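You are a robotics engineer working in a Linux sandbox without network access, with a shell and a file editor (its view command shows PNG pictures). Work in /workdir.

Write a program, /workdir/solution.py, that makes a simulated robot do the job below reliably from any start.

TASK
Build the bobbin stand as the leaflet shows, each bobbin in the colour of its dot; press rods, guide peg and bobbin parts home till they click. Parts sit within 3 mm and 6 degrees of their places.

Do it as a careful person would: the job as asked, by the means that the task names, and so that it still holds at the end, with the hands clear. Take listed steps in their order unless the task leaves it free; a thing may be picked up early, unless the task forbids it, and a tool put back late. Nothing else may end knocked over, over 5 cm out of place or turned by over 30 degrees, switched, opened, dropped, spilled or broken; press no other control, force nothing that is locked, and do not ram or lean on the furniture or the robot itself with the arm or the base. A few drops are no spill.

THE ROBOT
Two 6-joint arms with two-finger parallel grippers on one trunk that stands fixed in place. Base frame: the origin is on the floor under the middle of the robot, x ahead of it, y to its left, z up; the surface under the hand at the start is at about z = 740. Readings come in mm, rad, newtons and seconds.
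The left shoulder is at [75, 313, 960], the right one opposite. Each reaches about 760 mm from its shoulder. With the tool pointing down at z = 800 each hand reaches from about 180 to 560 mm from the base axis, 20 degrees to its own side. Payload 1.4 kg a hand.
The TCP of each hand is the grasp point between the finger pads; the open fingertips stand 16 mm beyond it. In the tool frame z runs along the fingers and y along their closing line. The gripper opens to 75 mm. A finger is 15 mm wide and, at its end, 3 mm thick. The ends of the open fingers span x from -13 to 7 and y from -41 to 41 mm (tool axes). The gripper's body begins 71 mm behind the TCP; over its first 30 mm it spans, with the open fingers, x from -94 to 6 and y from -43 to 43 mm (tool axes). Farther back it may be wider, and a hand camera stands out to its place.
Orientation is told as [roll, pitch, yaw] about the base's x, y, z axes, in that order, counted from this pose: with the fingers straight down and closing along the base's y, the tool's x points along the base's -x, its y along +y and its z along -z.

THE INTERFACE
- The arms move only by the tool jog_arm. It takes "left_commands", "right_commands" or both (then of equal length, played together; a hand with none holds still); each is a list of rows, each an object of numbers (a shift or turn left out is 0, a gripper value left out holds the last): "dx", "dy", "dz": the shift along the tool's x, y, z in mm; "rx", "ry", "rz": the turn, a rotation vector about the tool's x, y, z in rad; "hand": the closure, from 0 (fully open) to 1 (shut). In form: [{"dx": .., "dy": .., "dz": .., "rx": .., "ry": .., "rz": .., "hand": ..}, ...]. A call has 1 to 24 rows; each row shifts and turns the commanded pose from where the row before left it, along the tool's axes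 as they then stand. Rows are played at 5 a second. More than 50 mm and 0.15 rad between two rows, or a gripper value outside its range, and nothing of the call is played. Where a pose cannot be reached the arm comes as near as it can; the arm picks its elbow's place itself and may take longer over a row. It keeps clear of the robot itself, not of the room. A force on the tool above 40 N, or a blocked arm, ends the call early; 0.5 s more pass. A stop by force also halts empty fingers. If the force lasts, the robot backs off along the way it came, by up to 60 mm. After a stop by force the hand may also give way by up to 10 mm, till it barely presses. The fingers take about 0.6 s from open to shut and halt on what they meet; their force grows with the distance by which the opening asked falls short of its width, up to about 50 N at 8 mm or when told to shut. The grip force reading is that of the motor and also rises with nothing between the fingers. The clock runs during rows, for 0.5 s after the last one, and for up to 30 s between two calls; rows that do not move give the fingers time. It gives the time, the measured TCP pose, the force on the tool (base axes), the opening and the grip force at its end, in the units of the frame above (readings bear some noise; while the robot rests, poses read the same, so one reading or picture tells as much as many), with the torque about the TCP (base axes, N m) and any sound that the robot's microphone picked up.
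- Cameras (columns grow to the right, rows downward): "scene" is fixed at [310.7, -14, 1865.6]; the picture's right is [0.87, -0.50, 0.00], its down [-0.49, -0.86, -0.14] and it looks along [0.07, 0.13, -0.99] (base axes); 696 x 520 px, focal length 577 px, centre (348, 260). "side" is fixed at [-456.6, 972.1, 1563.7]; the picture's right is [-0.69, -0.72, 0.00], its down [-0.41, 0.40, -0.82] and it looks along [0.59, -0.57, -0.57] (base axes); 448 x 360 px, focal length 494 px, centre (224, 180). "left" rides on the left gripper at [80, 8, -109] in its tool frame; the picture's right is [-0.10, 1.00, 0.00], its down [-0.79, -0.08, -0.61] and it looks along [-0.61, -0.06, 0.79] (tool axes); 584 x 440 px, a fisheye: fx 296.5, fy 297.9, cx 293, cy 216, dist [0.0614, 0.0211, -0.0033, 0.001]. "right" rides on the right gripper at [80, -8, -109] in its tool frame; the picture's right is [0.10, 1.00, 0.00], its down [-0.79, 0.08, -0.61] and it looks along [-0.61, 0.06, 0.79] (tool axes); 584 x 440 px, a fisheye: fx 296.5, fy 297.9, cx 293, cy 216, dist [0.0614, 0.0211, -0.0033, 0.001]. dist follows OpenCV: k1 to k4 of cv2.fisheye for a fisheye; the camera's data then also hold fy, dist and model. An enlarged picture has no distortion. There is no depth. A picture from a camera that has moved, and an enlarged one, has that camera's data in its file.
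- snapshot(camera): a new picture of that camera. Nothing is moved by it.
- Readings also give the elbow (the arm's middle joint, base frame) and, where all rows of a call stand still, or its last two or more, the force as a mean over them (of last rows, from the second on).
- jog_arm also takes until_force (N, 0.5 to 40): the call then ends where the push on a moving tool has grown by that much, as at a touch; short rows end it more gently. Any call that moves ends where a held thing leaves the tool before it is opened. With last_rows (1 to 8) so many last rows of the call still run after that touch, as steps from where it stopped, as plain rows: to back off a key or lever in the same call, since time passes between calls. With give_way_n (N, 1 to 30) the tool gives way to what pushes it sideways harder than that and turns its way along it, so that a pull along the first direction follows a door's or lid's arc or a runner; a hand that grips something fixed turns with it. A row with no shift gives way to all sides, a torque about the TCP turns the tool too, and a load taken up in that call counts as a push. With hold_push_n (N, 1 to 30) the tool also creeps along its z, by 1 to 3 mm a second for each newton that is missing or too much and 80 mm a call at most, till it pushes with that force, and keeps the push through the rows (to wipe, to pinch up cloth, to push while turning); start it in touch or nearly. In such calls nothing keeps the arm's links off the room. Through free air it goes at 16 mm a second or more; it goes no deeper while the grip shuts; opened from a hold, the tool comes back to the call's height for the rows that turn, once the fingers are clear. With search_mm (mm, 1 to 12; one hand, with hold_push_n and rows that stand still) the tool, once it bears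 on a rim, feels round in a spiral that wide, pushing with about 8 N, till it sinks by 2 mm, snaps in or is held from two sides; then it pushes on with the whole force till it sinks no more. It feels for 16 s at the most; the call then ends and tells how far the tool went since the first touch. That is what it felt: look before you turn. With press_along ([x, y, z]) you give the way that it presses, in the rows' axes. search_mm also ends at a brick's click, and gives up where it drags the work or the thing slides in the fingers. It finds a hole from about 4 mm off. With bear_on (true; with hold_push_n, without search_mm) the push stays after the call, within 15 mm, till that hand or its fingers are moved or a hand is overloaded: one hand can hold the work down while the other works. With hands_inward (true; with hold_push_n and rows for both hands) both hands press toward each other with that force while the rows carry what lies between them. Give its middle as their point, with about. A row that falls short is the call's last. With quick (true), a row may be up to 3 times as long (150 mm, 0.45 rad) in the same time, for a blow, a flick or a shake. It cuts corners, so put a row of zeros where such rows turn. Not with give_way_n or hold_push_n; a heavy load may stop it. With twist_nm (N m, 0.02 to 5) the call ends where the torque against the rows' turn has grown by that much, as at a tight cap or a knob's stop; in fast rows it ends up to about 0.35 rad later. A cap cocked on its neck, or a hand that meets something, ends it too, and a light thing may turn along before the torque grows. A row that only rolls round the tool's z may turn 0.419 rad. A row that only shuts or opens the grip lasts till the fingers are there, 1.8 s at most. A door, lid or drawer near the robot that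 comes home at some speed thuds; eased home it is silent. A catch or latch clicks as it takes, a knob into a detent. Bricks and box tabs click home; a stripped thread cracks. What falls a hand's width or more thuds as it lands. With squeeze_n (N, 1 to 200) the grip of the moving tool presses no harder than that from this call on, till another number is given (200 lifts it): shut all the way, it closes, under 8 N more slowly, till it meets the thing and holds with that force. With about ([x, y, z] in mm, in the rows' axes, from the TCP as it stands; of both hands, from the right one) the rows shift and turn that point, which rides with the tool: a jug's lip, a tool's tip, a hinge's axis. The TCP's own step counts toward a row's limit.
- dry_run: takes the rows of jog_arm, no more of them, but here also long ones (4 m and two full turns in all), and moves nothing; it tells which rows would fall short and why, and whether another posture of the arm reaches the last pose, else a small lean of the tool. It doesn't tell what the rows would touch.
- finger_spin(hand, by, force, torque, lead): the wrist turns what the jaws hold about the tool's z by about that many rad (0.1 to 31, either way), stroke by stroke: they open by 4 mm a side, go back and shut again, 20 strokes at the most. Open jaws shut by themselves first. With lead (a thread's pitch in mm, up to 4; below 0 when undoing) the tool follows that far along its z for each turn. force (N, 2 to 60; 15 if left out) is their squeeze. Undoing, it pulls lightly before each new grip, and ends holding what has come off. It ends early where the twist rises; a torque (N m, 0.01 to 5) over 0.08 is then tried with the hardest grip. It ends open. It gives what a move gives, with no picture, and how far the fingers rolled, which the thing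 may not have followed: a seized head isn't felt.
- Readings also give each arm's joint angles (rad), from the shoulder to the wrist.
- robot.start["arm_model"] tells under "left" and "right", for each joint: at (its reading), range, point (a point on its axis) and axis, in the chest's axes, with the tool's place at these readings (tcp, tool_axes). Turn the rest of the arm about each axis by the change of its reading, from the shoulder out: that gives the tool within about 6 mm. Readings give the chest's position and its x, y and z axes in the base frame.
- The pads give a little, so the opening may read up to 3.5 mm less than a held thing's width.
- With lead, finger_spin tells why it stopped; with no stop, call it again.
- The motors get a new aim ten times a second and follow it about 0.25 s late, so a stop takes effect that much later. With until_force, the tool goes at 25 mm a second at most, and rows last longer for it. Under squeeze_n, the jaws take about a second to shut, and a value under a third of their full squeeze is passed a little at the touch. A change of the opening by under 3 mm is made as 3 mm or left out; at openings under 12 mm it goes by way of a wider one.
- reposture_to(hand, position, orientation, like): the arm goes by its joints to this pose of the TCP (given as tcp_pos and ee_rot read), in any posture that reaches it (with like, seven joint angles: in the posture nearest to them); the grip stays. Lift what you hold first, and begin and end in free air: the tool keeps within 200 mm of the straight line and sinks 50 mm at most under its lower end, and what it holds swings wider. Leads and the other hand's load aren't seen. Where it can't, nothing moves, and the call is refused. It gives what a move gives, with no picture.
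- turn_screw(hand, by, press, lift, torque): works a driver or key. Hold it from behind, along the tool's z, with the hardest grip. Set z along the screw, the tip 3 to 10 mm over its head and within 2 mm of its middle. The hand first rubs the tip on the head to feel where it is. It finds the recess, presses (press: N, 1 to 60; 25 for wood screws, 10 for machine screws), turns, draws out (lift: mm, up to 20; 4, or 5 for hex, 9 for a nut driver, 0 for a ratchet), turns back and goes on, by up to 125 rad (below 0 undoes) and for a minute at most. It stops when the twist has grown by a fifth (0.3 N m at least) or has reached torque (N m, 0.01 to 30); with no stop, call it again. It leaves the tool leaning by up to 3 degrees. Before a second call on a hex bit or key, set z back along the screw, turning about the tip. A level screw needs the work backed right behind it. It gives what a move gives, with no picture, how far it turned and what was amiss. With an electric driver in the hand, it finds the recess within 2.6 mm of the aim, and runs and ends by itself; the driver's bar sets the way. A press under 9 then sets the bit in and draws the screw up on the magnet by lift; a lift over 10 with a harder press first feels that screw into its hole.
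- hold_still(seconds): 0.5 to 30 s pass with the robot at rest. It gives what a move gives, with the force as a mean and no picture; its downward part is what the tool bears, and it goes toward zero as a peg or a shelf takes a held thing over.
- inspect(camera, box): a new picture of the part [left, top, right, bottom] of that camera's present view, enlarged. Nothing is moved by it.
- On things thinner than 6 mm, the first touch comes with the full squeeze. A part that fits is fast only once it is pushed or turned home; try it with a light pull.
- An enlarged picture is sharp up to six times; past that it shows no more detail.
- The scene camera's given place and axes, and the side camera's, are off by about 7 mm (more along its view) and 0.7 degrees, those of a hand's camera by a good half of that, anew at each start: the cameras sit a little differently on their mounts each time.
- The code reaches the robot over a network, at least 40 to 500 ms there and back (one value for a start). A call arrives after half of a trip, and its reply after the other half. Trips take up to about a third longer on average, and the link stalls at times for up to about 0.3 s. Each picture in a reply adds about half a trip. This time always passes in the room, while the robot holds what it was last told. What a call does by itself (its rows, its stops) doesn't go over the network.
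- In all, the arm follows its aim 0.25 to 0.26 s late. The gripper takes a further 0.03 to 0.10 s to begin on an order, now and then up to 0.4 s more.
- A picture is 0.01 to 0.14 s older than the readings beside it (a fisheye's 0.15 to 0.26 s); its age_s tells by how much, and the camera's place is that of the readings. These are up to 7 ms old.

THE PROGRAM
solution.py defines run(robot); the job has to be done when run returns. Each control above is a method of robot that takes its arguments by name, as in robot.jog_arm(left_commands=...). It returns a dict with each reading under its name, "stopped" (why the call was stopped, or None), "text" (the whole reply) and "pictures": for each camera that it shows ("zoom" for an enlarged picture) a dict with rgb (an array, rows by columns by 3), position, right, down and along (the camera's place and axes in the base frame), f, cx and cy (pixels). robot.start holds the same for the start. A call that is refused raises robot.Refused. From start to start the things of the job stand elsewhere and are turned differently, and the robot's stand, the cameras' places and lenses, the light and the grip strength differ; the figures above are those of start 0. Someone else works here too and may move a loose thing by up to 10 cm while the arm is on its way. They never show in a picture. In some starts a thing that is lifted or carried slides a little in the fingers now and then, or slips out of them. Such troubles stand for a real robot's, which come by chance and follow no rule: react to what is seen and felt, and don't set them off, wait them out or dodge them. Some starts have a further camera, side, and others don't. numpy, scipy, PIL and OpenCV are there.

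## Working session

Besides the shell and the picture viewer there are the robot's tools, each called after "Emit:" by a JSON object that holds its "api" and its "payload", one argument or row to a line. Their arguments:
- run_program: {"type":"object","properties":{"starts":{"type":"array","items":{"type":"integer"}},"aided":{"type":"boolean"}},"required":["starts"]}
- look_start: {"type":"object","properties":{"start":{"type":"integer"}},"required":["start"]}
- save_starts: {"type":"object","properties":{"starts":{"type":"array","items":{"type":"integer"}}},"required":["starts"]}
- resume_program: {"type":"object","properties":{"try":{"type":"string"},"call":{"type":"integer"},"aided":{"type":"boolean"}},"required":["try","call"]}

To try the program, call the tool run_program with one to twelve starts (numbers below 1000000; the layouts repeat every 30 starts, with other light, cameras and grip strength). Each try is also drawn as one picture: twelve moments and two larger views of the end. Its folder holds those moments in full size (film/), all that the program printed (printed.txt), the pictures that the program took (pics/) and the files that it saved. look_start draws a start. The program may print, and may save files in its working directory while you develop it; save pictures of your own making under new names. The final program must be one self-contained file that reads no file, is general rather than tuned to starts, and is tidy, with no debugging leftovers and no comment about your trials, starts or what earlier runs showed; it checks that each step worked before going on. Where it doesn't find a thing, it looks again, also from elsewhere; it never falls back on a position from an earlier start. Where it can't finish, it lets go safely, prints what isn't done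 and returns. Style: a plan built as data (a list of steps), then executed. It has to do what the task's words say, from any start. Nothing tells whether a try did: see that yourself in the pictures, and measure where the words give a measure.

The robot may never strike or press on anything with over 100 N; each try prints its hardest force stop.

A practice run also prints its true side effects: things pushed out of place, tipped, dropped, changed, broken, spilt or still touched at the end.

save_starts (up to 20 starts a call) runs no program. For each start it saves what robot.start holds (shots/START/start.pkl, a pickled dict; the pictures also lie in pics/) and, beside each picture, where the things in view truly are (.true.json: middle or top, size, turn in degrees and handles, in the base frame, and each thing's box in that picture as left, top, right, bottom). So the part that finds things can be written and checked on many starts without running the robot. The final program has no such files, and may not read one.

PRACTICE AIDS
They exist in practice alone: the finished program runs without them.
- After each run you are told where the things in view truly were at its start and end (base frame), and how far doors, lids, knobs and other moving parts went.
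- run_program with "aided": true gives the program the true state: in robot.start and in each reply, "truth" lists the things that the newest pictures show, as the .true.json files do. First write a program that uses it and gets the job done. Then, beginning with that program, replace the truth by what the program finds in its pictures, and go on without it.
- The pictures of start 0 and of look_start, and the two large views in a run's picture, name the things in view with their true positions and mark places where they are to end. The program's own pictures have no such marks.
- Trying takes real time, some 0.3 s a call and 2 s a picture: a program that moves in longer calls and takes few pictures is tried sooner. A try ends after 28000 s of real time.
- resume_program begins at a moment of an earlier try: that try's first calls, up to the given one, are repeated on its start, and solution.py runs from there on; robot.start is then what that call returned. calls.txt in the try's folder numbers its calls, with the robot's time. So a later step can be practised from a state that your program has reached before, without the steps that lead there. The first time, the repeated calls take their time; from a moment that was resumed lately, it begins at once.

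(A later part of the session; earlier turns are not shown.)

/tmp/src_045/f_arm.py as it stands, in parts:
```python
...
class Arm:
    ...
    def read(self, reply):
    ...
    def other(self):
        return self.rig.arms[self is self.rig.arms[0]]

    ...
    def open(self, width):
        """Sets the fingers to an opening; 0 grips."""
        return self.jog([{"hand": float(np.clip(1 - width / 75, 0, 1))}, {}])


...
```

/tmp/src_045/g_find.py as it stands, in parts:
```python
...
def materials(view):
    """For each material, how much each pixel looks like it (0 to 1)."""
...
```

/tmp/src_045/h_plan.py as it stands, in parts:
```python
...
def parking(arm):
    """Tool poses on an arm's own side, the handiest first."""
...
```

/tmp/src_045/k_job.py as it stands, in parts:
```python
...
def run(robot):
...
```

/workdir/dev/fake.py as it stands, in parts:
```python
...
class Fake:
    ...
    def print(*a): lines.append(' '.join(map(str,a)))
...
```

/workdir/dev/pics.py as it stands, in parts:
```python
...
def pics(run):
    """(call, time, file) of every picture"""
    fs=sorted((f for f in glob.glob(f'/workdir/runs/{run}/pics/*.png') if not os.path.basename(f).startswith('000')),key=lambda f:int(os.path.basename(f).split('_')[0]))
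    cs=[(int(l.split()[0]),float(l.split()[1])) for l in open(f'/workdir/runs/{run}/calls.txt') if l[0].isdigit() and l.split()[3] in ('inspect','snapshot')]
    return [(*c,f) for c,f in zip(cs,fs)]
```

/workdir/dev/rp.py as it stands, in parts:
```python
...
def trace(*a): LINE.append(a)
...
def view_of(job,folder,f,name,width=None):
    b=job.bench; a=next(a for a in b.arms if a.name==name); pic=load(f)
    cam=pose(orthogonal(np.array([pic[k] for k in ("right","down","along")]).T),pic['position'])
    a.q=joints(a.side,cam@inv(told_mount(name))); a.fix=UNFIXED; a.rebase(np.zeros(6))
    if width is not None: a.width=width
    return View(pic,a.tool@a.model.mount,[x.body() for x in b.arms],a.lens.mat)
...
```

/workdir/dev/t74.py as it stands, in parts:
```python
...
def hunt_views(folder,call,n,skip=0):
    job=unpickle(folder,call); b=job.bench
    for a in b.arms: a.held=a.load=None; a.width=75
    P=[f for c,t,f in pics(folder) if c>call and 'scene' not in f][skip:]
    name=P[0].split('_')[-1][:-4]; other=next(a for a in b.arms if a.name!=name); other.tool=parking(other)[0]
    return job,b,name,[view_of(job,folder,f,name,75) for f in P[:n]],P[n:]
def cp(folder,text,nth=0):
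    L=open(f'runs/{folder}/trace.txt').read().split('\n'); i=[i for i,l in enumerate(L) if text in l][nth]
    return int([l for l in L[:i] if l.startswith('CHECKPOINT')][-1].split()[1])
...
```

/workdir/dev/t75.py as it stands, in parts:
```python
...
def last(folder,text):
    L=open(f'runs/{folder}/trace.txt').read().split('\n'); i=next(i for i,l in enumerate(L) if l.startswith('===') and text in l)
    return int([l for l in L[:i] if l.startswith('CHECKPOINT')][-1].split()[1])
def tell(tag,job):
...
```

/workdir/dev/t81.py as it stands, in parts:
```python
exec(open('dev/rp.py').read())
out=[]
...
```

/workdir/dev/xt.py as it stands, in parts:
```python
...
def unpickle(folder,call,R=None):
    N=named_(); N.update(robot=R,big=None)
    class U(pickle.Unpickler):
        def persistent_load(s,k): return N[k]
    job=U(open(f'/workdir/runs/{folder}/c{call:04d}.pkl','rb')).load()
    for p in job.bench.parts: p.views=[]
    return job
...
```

```bash
cd /workdir && awk '/^DROP rod/{f=1} f' runs/045_start134/trace.txt | grep -E "DROP|examine|===|grip|feel |TROUBLE|guess rod" | head -70 | cut -c1-200
```

```text
DROP rod [ 483.62 -149.53  927.02] [ 0.01 -0.    1.  ]
TROUBLE dev drop of the rod
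  guess rod 1.0 0.79 [ 504.61 -144.89  819.83] 
  guess rod 1.0 0.53 [ 498.8 -245.9  822.7] 
  guess rod 0.56 0.71 [ 421.44 -231.19  789.75] 
  guess rod 0.55 0.71 [ 417.67 -253.76  779.69] spare
  guess rod 0.58 0.68 [ 280.4  -340.35  743.31] spare
  guess rod 0.55 0.67 [ 419.11 -255.64  789.17] spare
  guess rod 0.58 0.63 [ 418.58 -205.1   772.02] spare
  guess rod 1.0 0.2 [ 506.92 -194.98  822.42] spare
  guess rod 0.55 0.65 [ 419.97 -257.85  797.18] spare
  guess rod 0.55 0.62 [ 417.21 -251.27  775.7 ] spare
  guess rod 0.64 0.53 [ 452.08 -353.4   765.9 ] spare
  guess rod 0.64 0.52 [ 453.82 -353.93  748.53] spare
  guess rod 0.64 0.51 [ 454.82 -354.31  757.47] spare
  guess rod 1.0 0.12 [ 497.52 -306.02  821.63] spare
  guess rod 0.58 0.53 [ 424.8  -205.59  788.93] spare
  guess rod 0.58 0.51 [ 422.61 -204.93  782.54] spare
  guess rod 0.64 0.44 [ 455.2  -354.29  757.1 ] spare
  guess rod 0.64 0.42 [ 453.55 -354.2   748.8 ] spare
  guess rod 0.58 0.47 [ 423.69 -206.58  789.97] spare
  guess rod 0.58 0.45 [ 278.37 -338.86  748.92] spare
  guess rod 0.58 0.45 [ 415.17 -203.1   780.66] spare
  guess rod 0.58 0.44 [ 279.52 -339.01  748.09] spare
  guess rod 0.6 0.41 [ 488.69 -356.58  766.21] spare
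  guess rod 0.64 0.37 [ 453.16 -354.6   743.2 ] spare
  guess rod 0.58 0.41 [ 279.49 -339.18  754.75] spare
  guess rod 0.6 0.39 [ 490.02 -357.54  757.16] spare
  guess rod 0.58 0.4 [ 427.   -198.25  797.58] spare
  guess rod 0.58 0.39 [ 281.35 -339.22  755.33] spare
  guess rod 0.58 0.37 [ 284.07 -338.77  763.22] spare
  guess rod 0.6 0.34 [ 496.64 -357.29  765.95] spare
  guess rod 0.64 0.29 [ 458.55 -353.97  765.7 ] spare
  guess rod 0.6 0.33 [ 490.79 -356.85  744.14] spare
  guess rod 0.6 0.33 [ 491.13 -356.98  748.8 ] spare
  guess rod 0.6 0.28 [ 491.51 -356.97  748.77] spare
  guess rod 0.6 0.28 [ 492.8  -356.9   757.52] spare
  guess rod 0.58 0.24 [ 279.79 -339.07  763.94] spare
examine rod [0.82 0.55 0.84 0.75 0.84 0.84 0.84] [-8.32 -1.84 -0.68 -0.08 -0.02 -0.01] [-0. -0.  1.]
=== rod left -0.51 55 55 seat 349.4
grip 6.8 [-0.23  0.28 -0.16]
feel 0.92 74 [-0.79  0.22  0.13 -0.16 -1.25  0.14]
feel 0.93 73 [-0.03 -0.03  0.02  0.01 -0.02 -0.  ]
=== rod right -0.54 33 35 seat 435.4
TROUBLE the rod is not where it was
  guess rod 1.0 0.89 [ 495.8  -244.12  821.57] 
  guess rod 1.0 0.28 [ 506.15 -144.54  822.7 ] 
  guess rod 0.62 0.65 [ 279.51 -340.67  744.51] 
  guess rod 0.63 0.64 [ 513.83 -222.1   785.37] spare
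  guess rod 0.57 0.69 [ 421.26 -232.78  789.34] spare
  guess rod 0.63 0.6 [ 514.19 -221.28  784.8 ] spare
  guess rod 1.0 0.22 [ 505.04 -194.93  822.82] spare
  guess rod 1.0 0.22 [ 492.62 -304.78  821.98] spare
  guess rod 0.63 0.57 [ 460.73 -355.37  757.62] spare
  guess rod 0.63 0.56 [ 460.72 -355.13  741.98] spare
  guess rod 0.63 0.55 [ 511.69 -223.29  790.33] spare
  guess rod 0.57 0.6 [ 420.26 -229.14  776.95] spare
  guess rod 0.63 0.53 [ 463.56 -355.67  755.83] spare
  guess rod 0.61 0.55 [ 419.76 -352.91  749.37] spare
  guess rod 0.61 0.55 [ 423.71 -352.    757.05] spare
  guess rod 0.63 0.53 [ 513.28 -217.93  774.51] spare
  guess rod 0.58 0.56 [ 460.27 -353.63  775.12] spare
  guess rod 0.63 0.5 [ 459.82 -354.2   765.21] spare
  guess rod 0.61 0.52 [ 421.08 -351.62  742.23] spare
  guess rod 0.61 0.52 [ 416.94 -350.81  764.99] spare
  guess rod 0.63 0.5 [ 465.43 -354.71  765.19] spare
  guess rod 0.61 0.51 [ 419.76 -351.69  756.77] spare
  guess rod 0.58 0.54 [ 459.13 -353.52  775.23] spare
  guess rod 0.58 0.54 [ 459.75 -354.05  770.44] spare
  guess rod 0.58 0.53 [ 456.96 -351.85  782.49] spare
```

```bash
cd /workdir && cat dev/pics.py; grep -l "^DROP rod" runs/04[25]_start*/trace.txt; grep -H -E "rod has slipped|held thing left" runs/04[0-5]_start*/trace.txt | cut -c1-150; grep -n -B1 "^DROP rod" runs/04[25]_start*/trace.txt | cut -c1-160
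```

```text
import re,glob,os
def pics(run):
    """(call, time, file) of every picture"""
    fs=sorted((f for f in glob.glob(f'/workdir/runs/{run}/pics/*.png') if not os.path.basename(f).startswith('000')),key=lambda f:int(os.path.basename(f).split('_')[0]))
    cs=[(int(l.split()[0]),float(l.split()[1])) for l in open(f'/workdir/runs/{run}/calls.txt') if l[0].isdigit() and l.split()[3] in ('inspect','snapshot')]
    return [(*c,f) for c,f in zip(cs,fs)]
runs/042_start61/trace.txt
runs/042_start65/trace.txt
runs/042_start78/trace.txt
runs/045_start122/trace.txt
runs/045_start129/trace.txt
runs/045_start134/trace.txt
runs/045_start137/trace.txt
runs/040_start31/trace.txt:!! 1047.3 thud stopped in row 6 (right hand): the held thing left the tool; the commanded pose is now the measured one
runs/040_start31/trace.txt:TROUBLE a move was stopped: stopped in row 6 (right hand): the held thing left the tool; the commanded pose is now the meas
runs/040_start31/trace.txt:!! 1209.5 thud stopped in row 12 (left hand): the held thing left the tool; the commanded pose is now the measured one
runs/040_start31/trace.txt:TROUBLE a move was stopped: stopped in row 12 (left hand): the held thing left the tool; the commanded pose is now the meas
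runs/040_start41/trace.txt:!! 1037.0 None stopped in row 5 (left hand): the held thing left the tool; the commanded pose is now the measured one
runs/040_start41/trace.txt:TROUBLE a move was stopped: stopped in row 5 (left hand): the held thing left the tool; the commanded pose is now the measu
runs/041_start31/trace.txt:!! 1209.5 thud stopped in row 12 (left hand): the held thing left the tool; the commanded pose is now the measured one
runs/042_start61/trace.txt:!! 1486.3 thud stopped in row 13 (left hand): the held thing left the tool; the commanded pose is now the measured one
runs/042_start61/trace.txt:TROUBLE a move was stopped: stopped in row 13 (left hand): the held thing left the tool; the commanded pose is now the meas
runs/042_start64/trace.txt:!! 1717.8 None stopped in row 11 (right hand): the held thing left the tool; the commanded pose is now the measured one
runs/042_start64/trace.txt:TROUBLE a move was stopped: stopped in row 11 (right hand): the held thing left the tool; the commanded pose is now the mea
runs/042_start64/trace.txt:!! 1904.9 None stopped in row 5 (right hand): the held thing left the tool; the commanded pose is now the measured one
runs/042_start64/trace.txt:TROUBLE a move was stopped: stopped in row 5 (right hand): the held thing left the tool; the commanded pose is now the meas
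runs/042_start66/trace.txt:!! 198.9 None stopped in row 7 (right hand): the held thing left the tool; the commanded pose is now the measured one
runs/042_start66/trace.txt:TROUBLE a move was stopped: stopped in row 7 (right hand): the held thing left the tool; the commanded pose is now the meas
runs/042_start75/trace.txt:!! 1068.9 None stopped in row 5 (right hand): the held thing left the tool; the commanded pose is now the measured one
runs/042_start75/trace.txt:TROUBLE a move was stopped: stopped in row 5 (right hand): the held thing left the tool; the commanded pose is now the meas
runs/042_start77/trace.txt:!! 818.2 None stopped in row 5 (right hand): the held thing left the tool; the commanded pose is now the measured one
runs/042_start77/trace.txt:TROUBLE a move was stopped: stopped in row 5 (right hand): the held thing left the tool; the commanded pose is now the meas
runs/042_start77/trace.txt:!! 2277.4 None stopped in row 1 (left hand): the held thing left the tool; the commanded pose is now the measured one
runs/042_start77/trace.txt:TROUBLE a move was stopped: stopped in row 1 (left hand): the held thing left the tool; the commanded pose is now the measu
runs/042_start78/trace.txt:!! 3764.5 None stopped in row 4 (left hand): the held thing left the tool; the commanded pose is now the measured one
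runs/042_start78/trace.txt:TROUBLE a move was stopped: stopped in row 4 (left hand): the held thing left the tool; the commanded pose is now the measu
runs/044_start103/trace.txt:!! 1517.8 None stopped in row 5 (left hand): the held thing left the tool; the commanded pose is now the measured one
runs/044_start103/trace.txt:TROUBLE a move was stopped: stopped in row 5 (left hand): the held thing left the tool; the commanded pose is now the meas
runs/044_start91/trace.txt:!! 1098.3 None stopped in row 8 (left hand): the held thing left the tool; the commanded pose is now the measured one
runs/044_start91/trace.txt:TROUBLE a move was stopped: stopped in row 8 (left hand): the held thing left the tool; the commanded pose is now the measu
runs/044_start91/trace.txt:!! 1169.0 thud stopped in row 16 (left hand): the held thing left the tool; the commanded pose is now the measured one
runs/044_start91/trace.txt:TROUBLE a move was stopped: stopped in row 16 (left hand): the held thing left the tool; the commanded pose is now the meas
runs/044_start94/trace.txt:!! 202.6 None stopped in row 6 (right hand): the held thing left the tool; the commanded pose is now the measured one
runs/044_start94/trace.txt:TROUBLE a move was stopped: stopped in row 6 (right hand): the held thing left the tool; the commanded pose is now the meas
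runs/044_start94/trace.txt:!! 1651.5 None stopped in row 6 (right hand): the held thing left the tool; the commanded pose is now the measured one
runs/044_start94/trace.txt:TROUBLE a move was stopped: stopped in row 6 (right hand): the held thing left the tool; the commanded pose is now the meas
runs/044_start96/trace.txt:!! 1471.9 None stopped in row 6 (right hand): the held thing left the tool; the commanded pose is now the measured one
runs/044_start96/trace.txt:TROUBLE a move was stopped: stopped in row 6 (right hand): the held thing left the tool; the commanded pose is now the meas
runs/045_start122/trace.txt:!! 1028.8 thud stopped in row 7 (left hand): the held thing left the tool; the commanded pose is now the measured one
runs/045_start122/trace.txt:TROUBLE a move was stopped: stopped in row 7 (left hand): the held thing left the tool; the commanded pose is now the meas
runs/045_start133/trace.txt:!! 791.8 thud stopped in row 8 (left hand): the held thing left the tool; the commanded pose is now the measured one
runs/045_start133/trace.txt:TROUBLE a move was stopped: stopped in row 8 (left hand): the held thing left the tool; the commanded pose is now the meas
runs/045_start134/trace.txt:!! 955.5 thud, thud, thud stopped in row 15 (right hand): the held thing left the tool; the commanded pose is now the meas
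runs/045_start134/trace.txt:TROUBLE a move was stopped: stopped in row 15 (right hand): the held thing left the tool; the commanded pose is now the me
runs/045_start134/trace.txt:!! 1018.6 None stopped in row 3 (left hand): the held thing left the tool; the commanded pose is now the measured one
runs/045_start134/trace.txt:TROUBLE a move was stopped: stopped in row 3 (left hand): the held thing left the tool; the commanded pose is now the meas
runs/045_start137/trace.txt:!! 949.6 None stopped in row 11 (right hand): the held thing left the tool; the commanded pose is now the measured one
runs/045_start137/trace.txt:TROUBLE a move was stopped: stopped in row 11 (right hand): the held thing left the tool; the commanded pose is now the me
runs/045_start137/trace.txt:!! 1086.8 None stopped in row 7 (right hand): the held thing left the tool; the commanded pose is now the measured one
runs/045_start137/trace.txt:TROUBLE a move was stopped: stopped in row 7 (right hand): the held thing left the tool; the commanded pose is now the mea
runs/045_start137/trace.txt:!! 1164.3 None stopped in row 7 (right hand): the held thing left the tool; the commanded pose is now the measured one
runs/045_start137/trace.txt:TROUBLE a move was stopped: stopped in row 7 (right hand): the held thing left the tool; the commanded pose is now the mea
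runs/042_start61/trace.txt-256-  followed [ 1. -1. -5.  7.  6. -1.]
runs/042_start61/trace.txt:257:DROP rod [505.44 -22.21 804.12] [ 0.01 -0.    1.  ]
--
runs/042_start65/trace.txt-736-  followed [ -2.  -3.  12. -15.  -3.   4.]
runs/042_start65/trace.txt:737:DROP rod [564.17  -8.34 804.89] [ 0.02 -0.02  1.  ]
--
runs/042_start78/trace.txt-355-  followed [-3.  1. -1. -2.  2. -2.]
runs/042_start78/trace.txt:356:DROP rod [ 438.04 -271.82  809.08] [ 0.01 -0.    1.  ]
--
runs/045_start122/trace.txt-382-  followed [ 1.  0. -7. 13. -0.  2.]
runs/045_start122/trace.txt:383:DROP rod [ 495.04 -104.66  806.69] [0.01 0.01 1.  ]
--
runs/045_start129/trace.txt-295-  followed [ -3.  -2. -11.  10.  -8.   9.]
runs/045_start129/trace.txt:296:DROP rod [417.94 -83.12 885.58] [0.   0.01 1.  ]
--
runs/045_start134/trace.txt-252-  followed [  0.   6. -13.   8.   1.  -3.]
runs/045_start134/trace.txt:253:DROP rod [ 483.62 -149.53  927.02] [ 0.01 -0.    1.  ]
--
runs/045_start137/trace.txt-321-  followed [ -2.  -7.   8.  -6. -10.  -3.]
runs/045_start137/trace.txt:322:DROP rod [ 467.39 -177.88  801.28] [0.   0.01 1.  ]
```

```bash
cd /workdir && cat src/c_vision.py; sed -n 1,200p src/b_shapes.py | grep -n -E "ROD|TRAY|RACK|FRINGE" 
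```

```text
# -------------------------------------------------------------------- vision

class View:
    """A picture with its lens, the pose of its camera, and the hands that may hide things in it."""

    def __init__(self, picture, camera=None, hands=(), mat=None):
        self.rgb = picture["rgb"].astype(np.float32)
        self.light = (self.rgb / 255) ** 2.2
        self.size = np.array(self.rgb.shape[1::-1])
        told = pose(orthogonal(np.array([picture[k] for k in ("right", "down", "along")]).T), picture["position"])
        self.camera = told if camera is None else camera
        self.fisheye = picture.get("dist")
        self.focal = np.array([picture["f"], picture.get("fy", picture["f"])])
        self.centre = np.array([picture["cx"], picture["cy"]]) - (0.5 if self.fisheye is None else 0.7)
        self.riders, self.mat = [(hand.shape, inv(self.camera) @ hand.pose) for hand in hands], mat

    @property
    def hands(self):
        return [Body(shape, self.camera @ at) for shape, at in self.riders]

    def project(self, points, camera=None):
        X = apply(inv(self.camera if camera is None else camera), points)
        if self.fisheye is None:
            return self.centre + self.focal * X[..., :2] / np.maximum(X[..., 2:], 1e-3)
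        r = np.maximum(norm(X[..., :2], axis=-1, keepdims=True), 1e-9)
        off = np.arctan2(r, X[..., 2:])
        return self.centre + self.focal * X[..., :2] * off * np.polyval([*self.fisheye[::-1], 1], off ** 2) / r

    def shows(self, pixels, border=3):
        return ((pixels > border) & (pixels < self.size - 1 - border)).all(-1)

    def sample(self, image, pixels):
        grid = np.asarray(pixels, np.float32).reshape(-1, 2)
        rows = np.resize(grid, (len(grid) // 1024 + 1, 1024, 2))
        values = cv2.remap(image, rows, None, cv2.INTER_LINEAR, borderMode=cv2.BORDER_REPLICATE)
        return values.reshape((-1,) + image.shape[2:])[:len(grid)].reshape(pixels.shape[:-1] + image.shape[2:])

    def contrast(self, pixels, normals, reach):
        """The strength of edges along each normal, in half pixels from -reach to reach."""
        along = np.arange(-reach - 0.75, reach + 1, 0.5)
        line = pixels[:, None] + along[:, None] * normals[:, None]
        tangents = (normals[:, ::-1] * [1, -1])[:, None]
        light = sum(self.sample(self.light, line + k * tangents) for k in (-2, -1, 0, 1, 2)) / 5
        level = cv2.blur(light.max(-1), (12, 1))[:, 1:-2]
        return norm(light[:, 3:] - light[:, :-3], axis=-1) * 77 / (level + 0.01) ** 0.545


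class Body:
    """A shape at a pose. spread is how far it may be off, as a covariance about pivot."""

    def __init__(self, shape, at, spread=None, pivot=(0, 0, 0)):
        self.shape, self.pose, self.spread, self.pivot = shape, at, spread, np.asarray(pivot, float)
        self.match = self.seen = 0.0

    def hides(self, eye, points, grow):
        back = inv(self.pose)
        return self.shape.hides(apply(back, eye), apply(back, points), grow)


def spread(mm, degrees, axes=np.eye(3)):
    both = np.kron(np.eye(2), axes)
    return both @ np.diag(np.r_[np.ones(3) * mm, np.radians(np.ones(3) * degrees)] ** 2) @ both.T


FIXED = spread(0, 0)


def visible_edges(view, body, others):
    """The body's edge points in sight: places, pixels, normals, and normal pixels per mm."""
    eye = view.camera[:3, 3]
    local_eye = apply(inv(body.pose), eye)
    step = np.clip(7 * norm(local_eye - body.pivot) / view.focal[0], 1.2, 6)
    points, tangents = body.shape.edges(local_eye, step)
    keep = ~body.shape.hides(local_eye, points, -0.15)
    points, tangents = apply(body.pose, points[keep]), tangents[keep] @ body.pose[:3, :3].T
    keep = view.shows(view.project(points)) & (norm(np.cross(tangents, unit(points - eye)), axis=1) > 0.15)
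    for other in (*view.hands, *others):
        if other is not body and keep.any():
            keep[keep] = ~other.hides(eye, points[keep], 0.3)
    points, tangents = points[keep], tangents[keep]
    pixels = view.project(points)
    slopes = np.stack([view.project(points + 0.01 * e) - pixels for e in np.eye(3)], -1) / 0.01
    normals = unit(np.einsum("nij,nj->ni", slopes, tangents))[:, ::-1] * [1, -1]
    return points, pixels, normals, np.einsum("ni,nij->nj", normals, slopes)


def edge_peaks(strength):
    """Sub-pixel places of the peaks in each row of strength, and their weights (0 elsewhere)."""
    a, b, c = strength[:, :-2], strength[:, 1:-1], strength[:, 2:]
    places = (np.arange(b.shape[1]) - (b.shape[1] - 1) / 2) / 2
    places = places + 0.25 * np.clip((a - c) / np.minimum(a - 2 * b + c, -1e-6), -1, 1)
    nearby = cv2.dilate(b, np.ones((1, 17)))
    return places, ((b >= a) & (b > c)) * b ** 2 / (b ** 2 + 7.0 ** 2) * np.sqrt(b / (nearby + 1e-6))


def best_guess(slopes, weights, mean, covariance, rng):
    """A random search, narrowing step by step, for the shift that lays most points on edges."""
    prior, middle, rows = np.linalg.inv(covariance), (weights.shape[1] - 1) / 2, np.arange(len(slopes))
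    centres, scatter = mean[None], covariance
    for _ in range(7):
        width = np.clip(0.5 * np.sqrt(np.median(np.einsum("ni,ij,nj->n", slopes, scatter, slopes))), 1, 12)
        kernel = np.exp(-0.5 * (np.arange(-int(2 * width), int(2 * width) + 1) / width) ** 2)
        padded = np.pad(weights, ((0, 0), (len(kernel) // 2,) * 2))
        score = np.max([k * padded[:, i:i + weights.shape[1]] for i, k in enumerate(kernel)], 0)
        tries = rng.multivariate_normal(0 * mean, scatter, 1200) + centres[rng.integers(len(centres), size=1200)]
        index = np.clip(np.rint(2 * tries @ slopes.T + middle).astype(int), 0, weights.shape[1] - 1)
        merit = score[rows, index].sum(1) - 0.7 * np.einsum("ni,ij,nj->n", tries - mean, prior, tries - mean)
        centres = tries[np.argsort(-merit)[:40]]
        scatter = 0.15 * np.cov(centres.T) + 0.15 * scatter
    return centres[0]


def align(views, bodies, loose=(), reaches=(12, 4, 2, 2), search=False):
    """Moves the bodies that have a spread until their edges lie on those in the pictures.

    Bodies without a spread only hide things, and FIXED ones serve as landmarks. loose lists
    (views, spread) of cameras that may move too. Sets each body's match (the share of its edges
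    that were found) and its covariance.
    """
    shown = sorted((b for b in bodies if b.spread is not None), key=lambda b: b.spread is FIXED)
    free = [b for b in shown if b.spread is not FIXED]
    spreads = [b.spread for b in free] + [s for _, s in loose]
    n = 6 * len(spreads)
    covariance, total = np.zeros((n, n)), np.zeros(n)
    for i, s in enumerate(spreads):
        covariance[6 * i:6 * i + 6, 6 * i:6 * i + 6] = s
    prior = np.linalg.inv(covariance)
    for stage, reach in enumerate(reaches):
        pivots = [apply(b.pose, b.pivot) for b in free] + [group[0].camera[:3, 3] for group, _ in loose]
        slopes, strength, owner = [], [], []
        for view, (i, body) in itertools.product(views, enumerate(shown)):
            points, pixels, normals, gain = visible_edges(view, body, bodies)
            if len(points):
                block = np.zeros((len(points), n))
                movers = [(i, 1)] * (i < len(free)) + [(len(free) + k, -1) for k, (group, _) in enumerate(loose) if view in group]
                for k, sign in movers:
                    block[:, 6 * k:6 * k + 6] = sign * np.c_[gain, np.cross(points - pivots[k], gain)]
                slopes.append(block)
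                strength.append(view.contrast(pixels, normals, reach))
                owner += [i] * len(points)
        if len(owner) < 12:
            for body in shown:
                body.match = body.seen = 0.0
            return
        slopes, owner = np.vstack(slopes), np.array(owner)
        places, weights = edge_peaks(np.vstack(strength))
        x, rows, widths = np.zeros(n), np.arange(len(owner)), np.geomspace(reach / 1.5, max(reach / 8, 0.4), 6)
        if search and stage == 0:
            thin = slice(None, None, len(owner) // 400 + 1)
            x = best_guess(slopes[thin], weights[thin], -total, covariance, np.random.default_rng(0))
            widths = (2, 1.5, 1)
        for width in widths:
            like = weights / (1 + ((places - (slopes @ x)[:, None]) / width) ** 2) ** 2
            pick = like.argmax(1)
            w = 0.3 * like[rows, pick] / width ** 2
            information = slopes.T @ (slopes * w[:, None]) + prior
            x = np.linalg.solve(information, slopes.T @ (w * places[rows, pick]) - prior @ total)
        total += x
        moves = [shift(*p) @ twist(v) @ shift(*-p) for p, v in zip(pivots, x.reshape(-1, 6))]
        for body, move in zip(free, moves):
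            body.pose = move @ body.pose
        for (group, _), move in zip(loose, moves[len(free):]):
            for view in group:
                view.camera = move @ view.camera
    hit = (np.abs(places[rows, pick] - slopes @ x) < 1.0) & (weights[rows, pick] > 0.3)
    for i, body in enumerate(shown):
        body.seen = (owner == i).sum()
        body.match = hit[owner == i].sum() / max(body.seen, 1)
        body.covariance = np.linalg.inv(information)[6 * i:6 * i + 6, 6 * i:6 * i + 6]
101:ROD_HOLES = [np.array([x, 16.0, 0]) for x in (-88, 0, 88)]
110:    for hole, dot in zip(ROD_HOLES, DOTS):
131:    for hole in 3 * ROD_HOLES:
173:DISC_TRAY = tray_shape()
174:CORE_TRAY = tray_shape().box((-92, 106, 6), (92, 134, 30))
175:RACK_HOLES = [np.array([x, 120.0, 6]) for x in (-80, -30, 20, 80)]
179:FRINGE = Shape().hull([(x, y, z) for x, z in ((-12, 0), (33, 78), (60, 0)) for y in (-40, 40)])
181:ROD = Shape().turned((3, 0), (4, 1), (4, 147), (3, 148)).circles((3, 0), (3, 148))
```

```bash
cd /workdir && cat > dev/t82.py <<'E'
exec(open('dev/t74.py').read().split("CASES=")[0])
sys.path.insert(0,'dev'); from sheet import sheet
folder=sys.argv[1]
job,b,name,views,rest=hunt_views(folder,cp(folder,'DROP rod'),8)
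out=[]
for v in views[:6]:
    m=materials(v)
    out.append(Image.fromarray(v.rgb.astype(np.uint8)))
    out.append(Image.fromarray((np.dstack([m['beech'],m['steel'],m['steel']])*255).astype(np.uint8)))
W,H=out[0].size
im=Image.new('RGB',(4*W,3*H))
for i,o in enumerate(out): im.paste(o,((i%4)*W,(i//4)*H))
im.resize((int(4*W*.85),int(3*H*.85))).save('/tmp/s.png')
E
python dev/t82.py 045_start134
```

```text
(no output)
```

View /tmp/s.png

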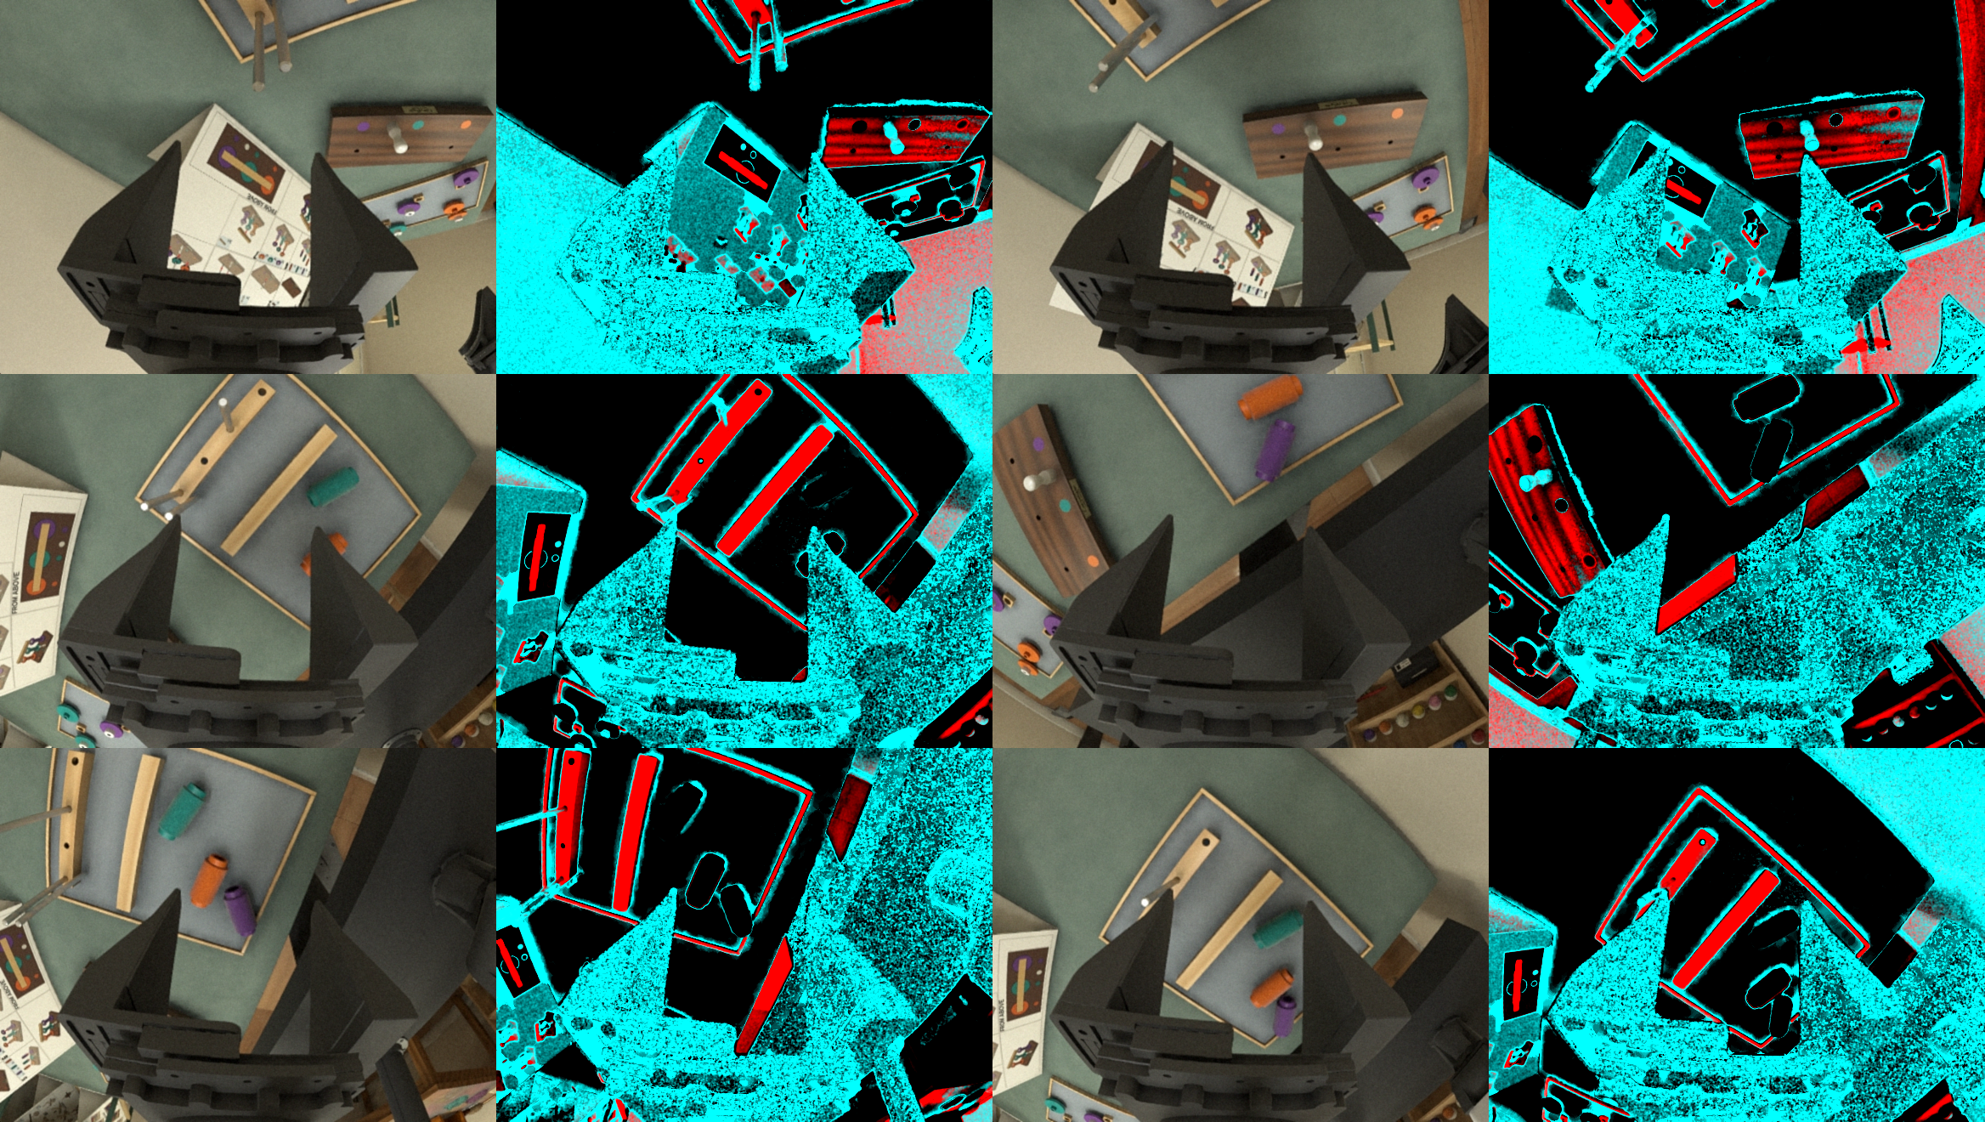

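```bash
cd /workdir && cat > dev/t83.py <<'E'
exec(open('dev/t74.py').read().split("CASES=")[0])
out=[]
for folder,idx in (('045_start137',(0,2,4)),('045_start122',(0,1,2)),('045_start129',(0,1,2)),('042_start61',(0,1,2)),('042_start78',(0,1,2))):
    job,b,name,views,rest=hunt_views(folder,cp(folder,'DROP rod'),7)
    out+=[Image.fromarray(views[i].rgb.astype(np.uint8)[:330]) for i in idx]
W,H=out[0].size
im=Image.new('RGB',(3*W,5*H))
for i,o in enumerate(out): im.paste(o,((i%3)*W,(i//3)*H))
im.resize((int(3*W*.9),int(5*H*.9))).save('/tmp/s.png')
E
python dev/t83.py; for f in 045_start137 045_start122 045_start129 042_start61 042_start78; do echo $f; awk '/^DROP rod/{f=1} f' runs/$f/trace.txt | grep -E "DROP|examine|===|grip|TROUBLE|guess rod" | grep -v spare | head -8 | cut -c1-160; done
```

```text
045_start137
DROP rod [ 467.39 -177.88  801.28] [0.   0.01 1.  ]
TROUBLE dev drop of the rod
  guess rod 0.59 0.76 [ 461.23 -385.86  761.66] 
examine rod [0.24 0.47 0.59 0.61 0.21 0.33 0.37] [  0.58 -11.19   1.86  -3.45  -8.88  -0.1 ] [-0.06  1.   -0.  ]
=== rod right -2.76 -20 70 seat 439.4
grip 0.0 [ 0.72 -0.32 -0.31]
TROUBLE the grip on the rod is 0 mm wide
  guess rod 0.68 0.73 [ 173.54 -525.24  756.15] 
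045_start122
DROP rod [ 495.04 -104.66  806.69] [0.01 0.01 1.  ]
TROUBLE dev drop of the rod
TROUBLE something is in the way of the right hand
TROUBLE the rod is not to be seen in the fingers
  guess rod 0.82 0.81 [303.08  39.49 743.59] 
examine rod [0.91 0.33 0.55 0.92 0.84 0.59 0.3 ] [ 1.33  3.79 -0.72  0.38 -0.39  0.01] [-0.01  1.    0.  ]
=== rod left -2.24 -20 70 seat 541.3
TROUBLE the rod is not where it was
045_start129
DROP rod [417.94 -83.12 885.58] [0.   0.01 1.  ]
TROUBLE dev drop of the rod
  guess rod 1.0 0.95 [ 493.82 -234.72  820.61] 
  guess rod 0.59 0.74 [ 510.99 -281.83  774.98] 
examine rod [0.99 0.2  0.51 1.   0.99 1.   0.38] [-1.45  1.2  -1.86 -0.27  0.13 -0.  ] [-0. -0.  1.]
=== rod right -0.61 25 25 seat 439.5
grip 6.7 [-0.27  0.1   0.07]
=== rod right -2.56 -20 70 seat 515.5
042_start61
DROP rod [505.44 -22.21 804.12] [ 0.01 -0.    1.  ]
TROUBLE dev drop of the rod
TROUBLE something is in the way of the left hand
=== rod right -0.54 35 35 seat 405.6
grip 6.8 [-0.64 -0.15 -0.02]
=== rod right -0.54 35 35 seat 470.3
grip 6.8 [0.11 0.11 0.4 ]
=== purple whorl left -1.61 -33 -35 seat 551.6
042_start78
DROP rod [ 438.04 -271.82  809.08] [ 0.01 -0.    1.  ]
TROUBLE dev drop of the rod
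  guess rod 0.74 0.65 [ 525.28 -300.11  748.9 ] 
examine rod [0.57 0.29 0.44 0.58 0.59 0.46 0.31] [-2.46 -5.33 -1.13  0.38  0.59 -0.  ] [-0.85  0.53  0.09]
=== rod right -2.4 35 -50 seat 514.9
grip 6.4 [0.23 0.05 0.03]
=== purple whorl left -1.62 -25 -25 seat 570.8
grip 14.3 [0.28 0.1  1.05]Traceback (most recent call last):
  File "/workdir/dev/t83.py", line 4, in <module>
    job,b,name,views,rest=hunt_views(folder,cp(folder,'DROP rod'),7)
                          ~~~~~~~~~~^^^^^^^^^^^^^^^^^^^^^^^^^^^^^^^^
  File "<string>", line 7, in hunt_views
  File "<string>", line 20, in view_of
StopIteration
```

View /tmp/s.png

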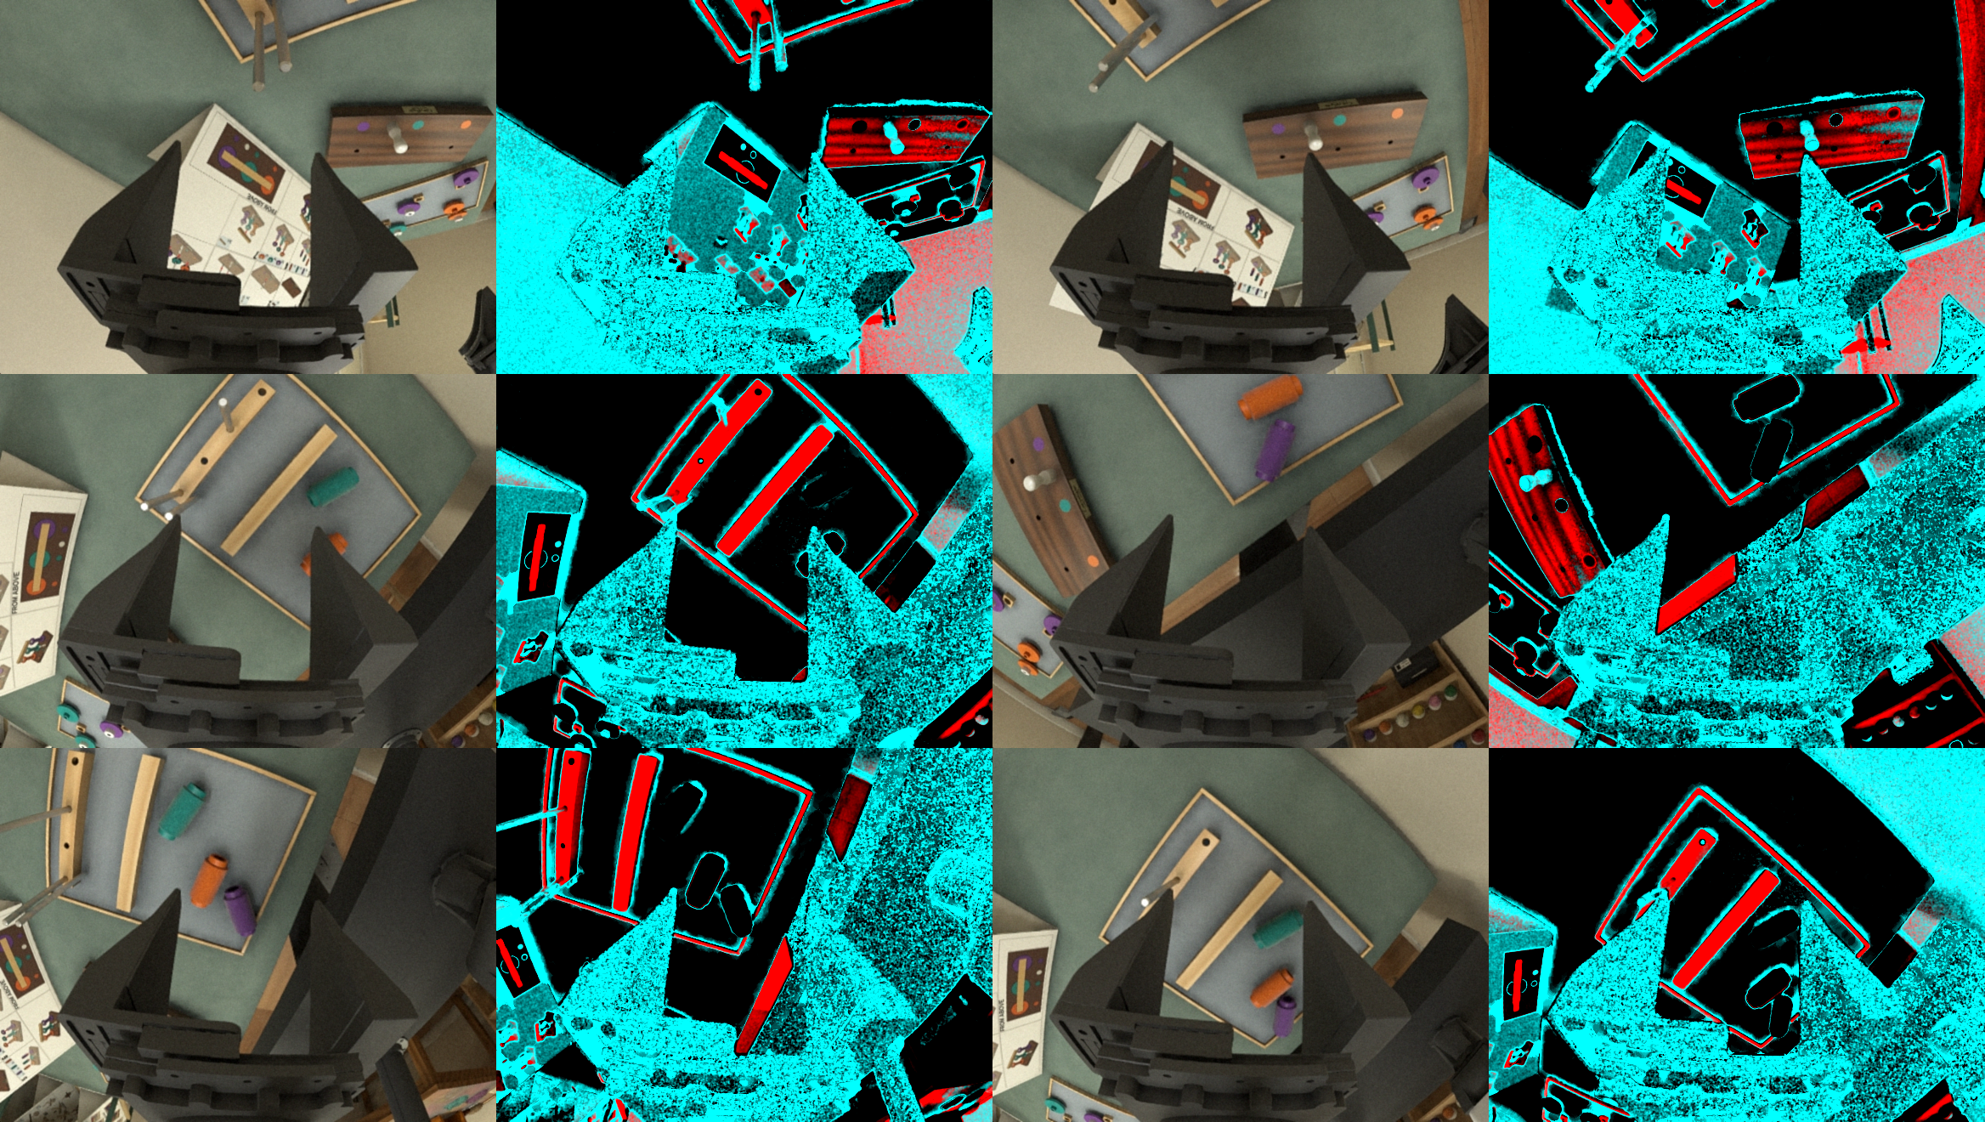

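```bash
cd /workdir && cat > dev/hv.py <<'E'
exec(open('dev/rp.py').read())
import glob
def hunts(folder,after=0):
    """runs of >=6 plain snapshots of one hand camera"""
    runs=[];cur=[]
    for c,t,f in pics(folder):
        cam=f.split('_')[-1][:-4]
        if cur and cam!=cur[-1][1]: runs.append(cur);cur=[]
        cur.append((c,cam,f))
    runs.append(cur)
    return [r for r in runs if len(r)>=6 and r[0][1] in('left','right') and r[0][0]>after]
def cps(folder): return sorted(int(f[-8:-4]) for f in glob.glob(f'runs/{folder}/c[0-9]*.pkl'))
def cp(folder,text,nth=0):
    L=open(f'runs/{folder}/trace.txt').read().split('\n'); i=[i for i,l in enumerate(L) if text in l][nth]
    return int([l for l in L[:i] if l.startswith('CHECKPOINT')][-1].split()[1])
def replay(folder,run,n=7):
    call=max(c for c in cps(folder) if c<=run[0][0]); job=unpickle(folder,call); b=job.bench
    for a in b.arms: a.held=a.load=None; a.width=75
    name=run[0][1]; other=next(a for a in b.arms if a.name!=name); other.tool=parking(other)[0]
    return job,b,name,[view_of(job,folder,f,name,75) for c,_,f in run[:n]]
E
cat > dev/t83.py <<'E'
exec(open('dev/hv.py').read())
out=[]
for folder,idx in (('045_start137',(0,2,4)),('045_start122',(0,1,2)),('045_start129',(0,1,2)),('042_start78',(0,1,2))):
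    H=hunts(folder,cp(folder,'DROP rod')); print(folder,[(h[0][0],h[0][1],len(h)) for h in H][:8])
    job,b,name,views=replay(folder,H[0])
    out+=[Image.fromarray(views[i].rgb.astype(np.uint8)[:330]) for i in idx]
W,H=out[0].size
im=Image.new('RGB',(3*W,4*H))
for i,o in enumerate(out): im.paste(o,((i%3)*W,(i//3)*H))
im.resize((int(3*W*.9),int(4*H*.9))).save('/tmp/s.png')
E
python dev/t83.py
```

```text
045_start137 [(258, 'right', 8), (294, 'right', 8), (315, 'right', 14), (431, 'right', 8), (463, 'left', 8), (491, 'left', 8), (528, 'left', 8), (571, 'left', 8)]
045_start122 [(328, 'right', 8), (356, 'left', 8), (450, 'left', 8), (675, 'left', 8), (1003, 'left', 8)]
045_start129 [(237, 'right', 8), (328, 'right', 8), (471, 'left', 20), (515, 'right', 13), (546, 'left', 20), (590, 'right', 13), (621, 'left', 20), (665, 'right', 13)]
042_start78 [(280, 'right', 9), (423, 'left', 9), (677, 'left', 9), (1012, 'left', 9), (1059, 'right', 9), (1182, 'right', 9), (2140, 'left', 9)]
```

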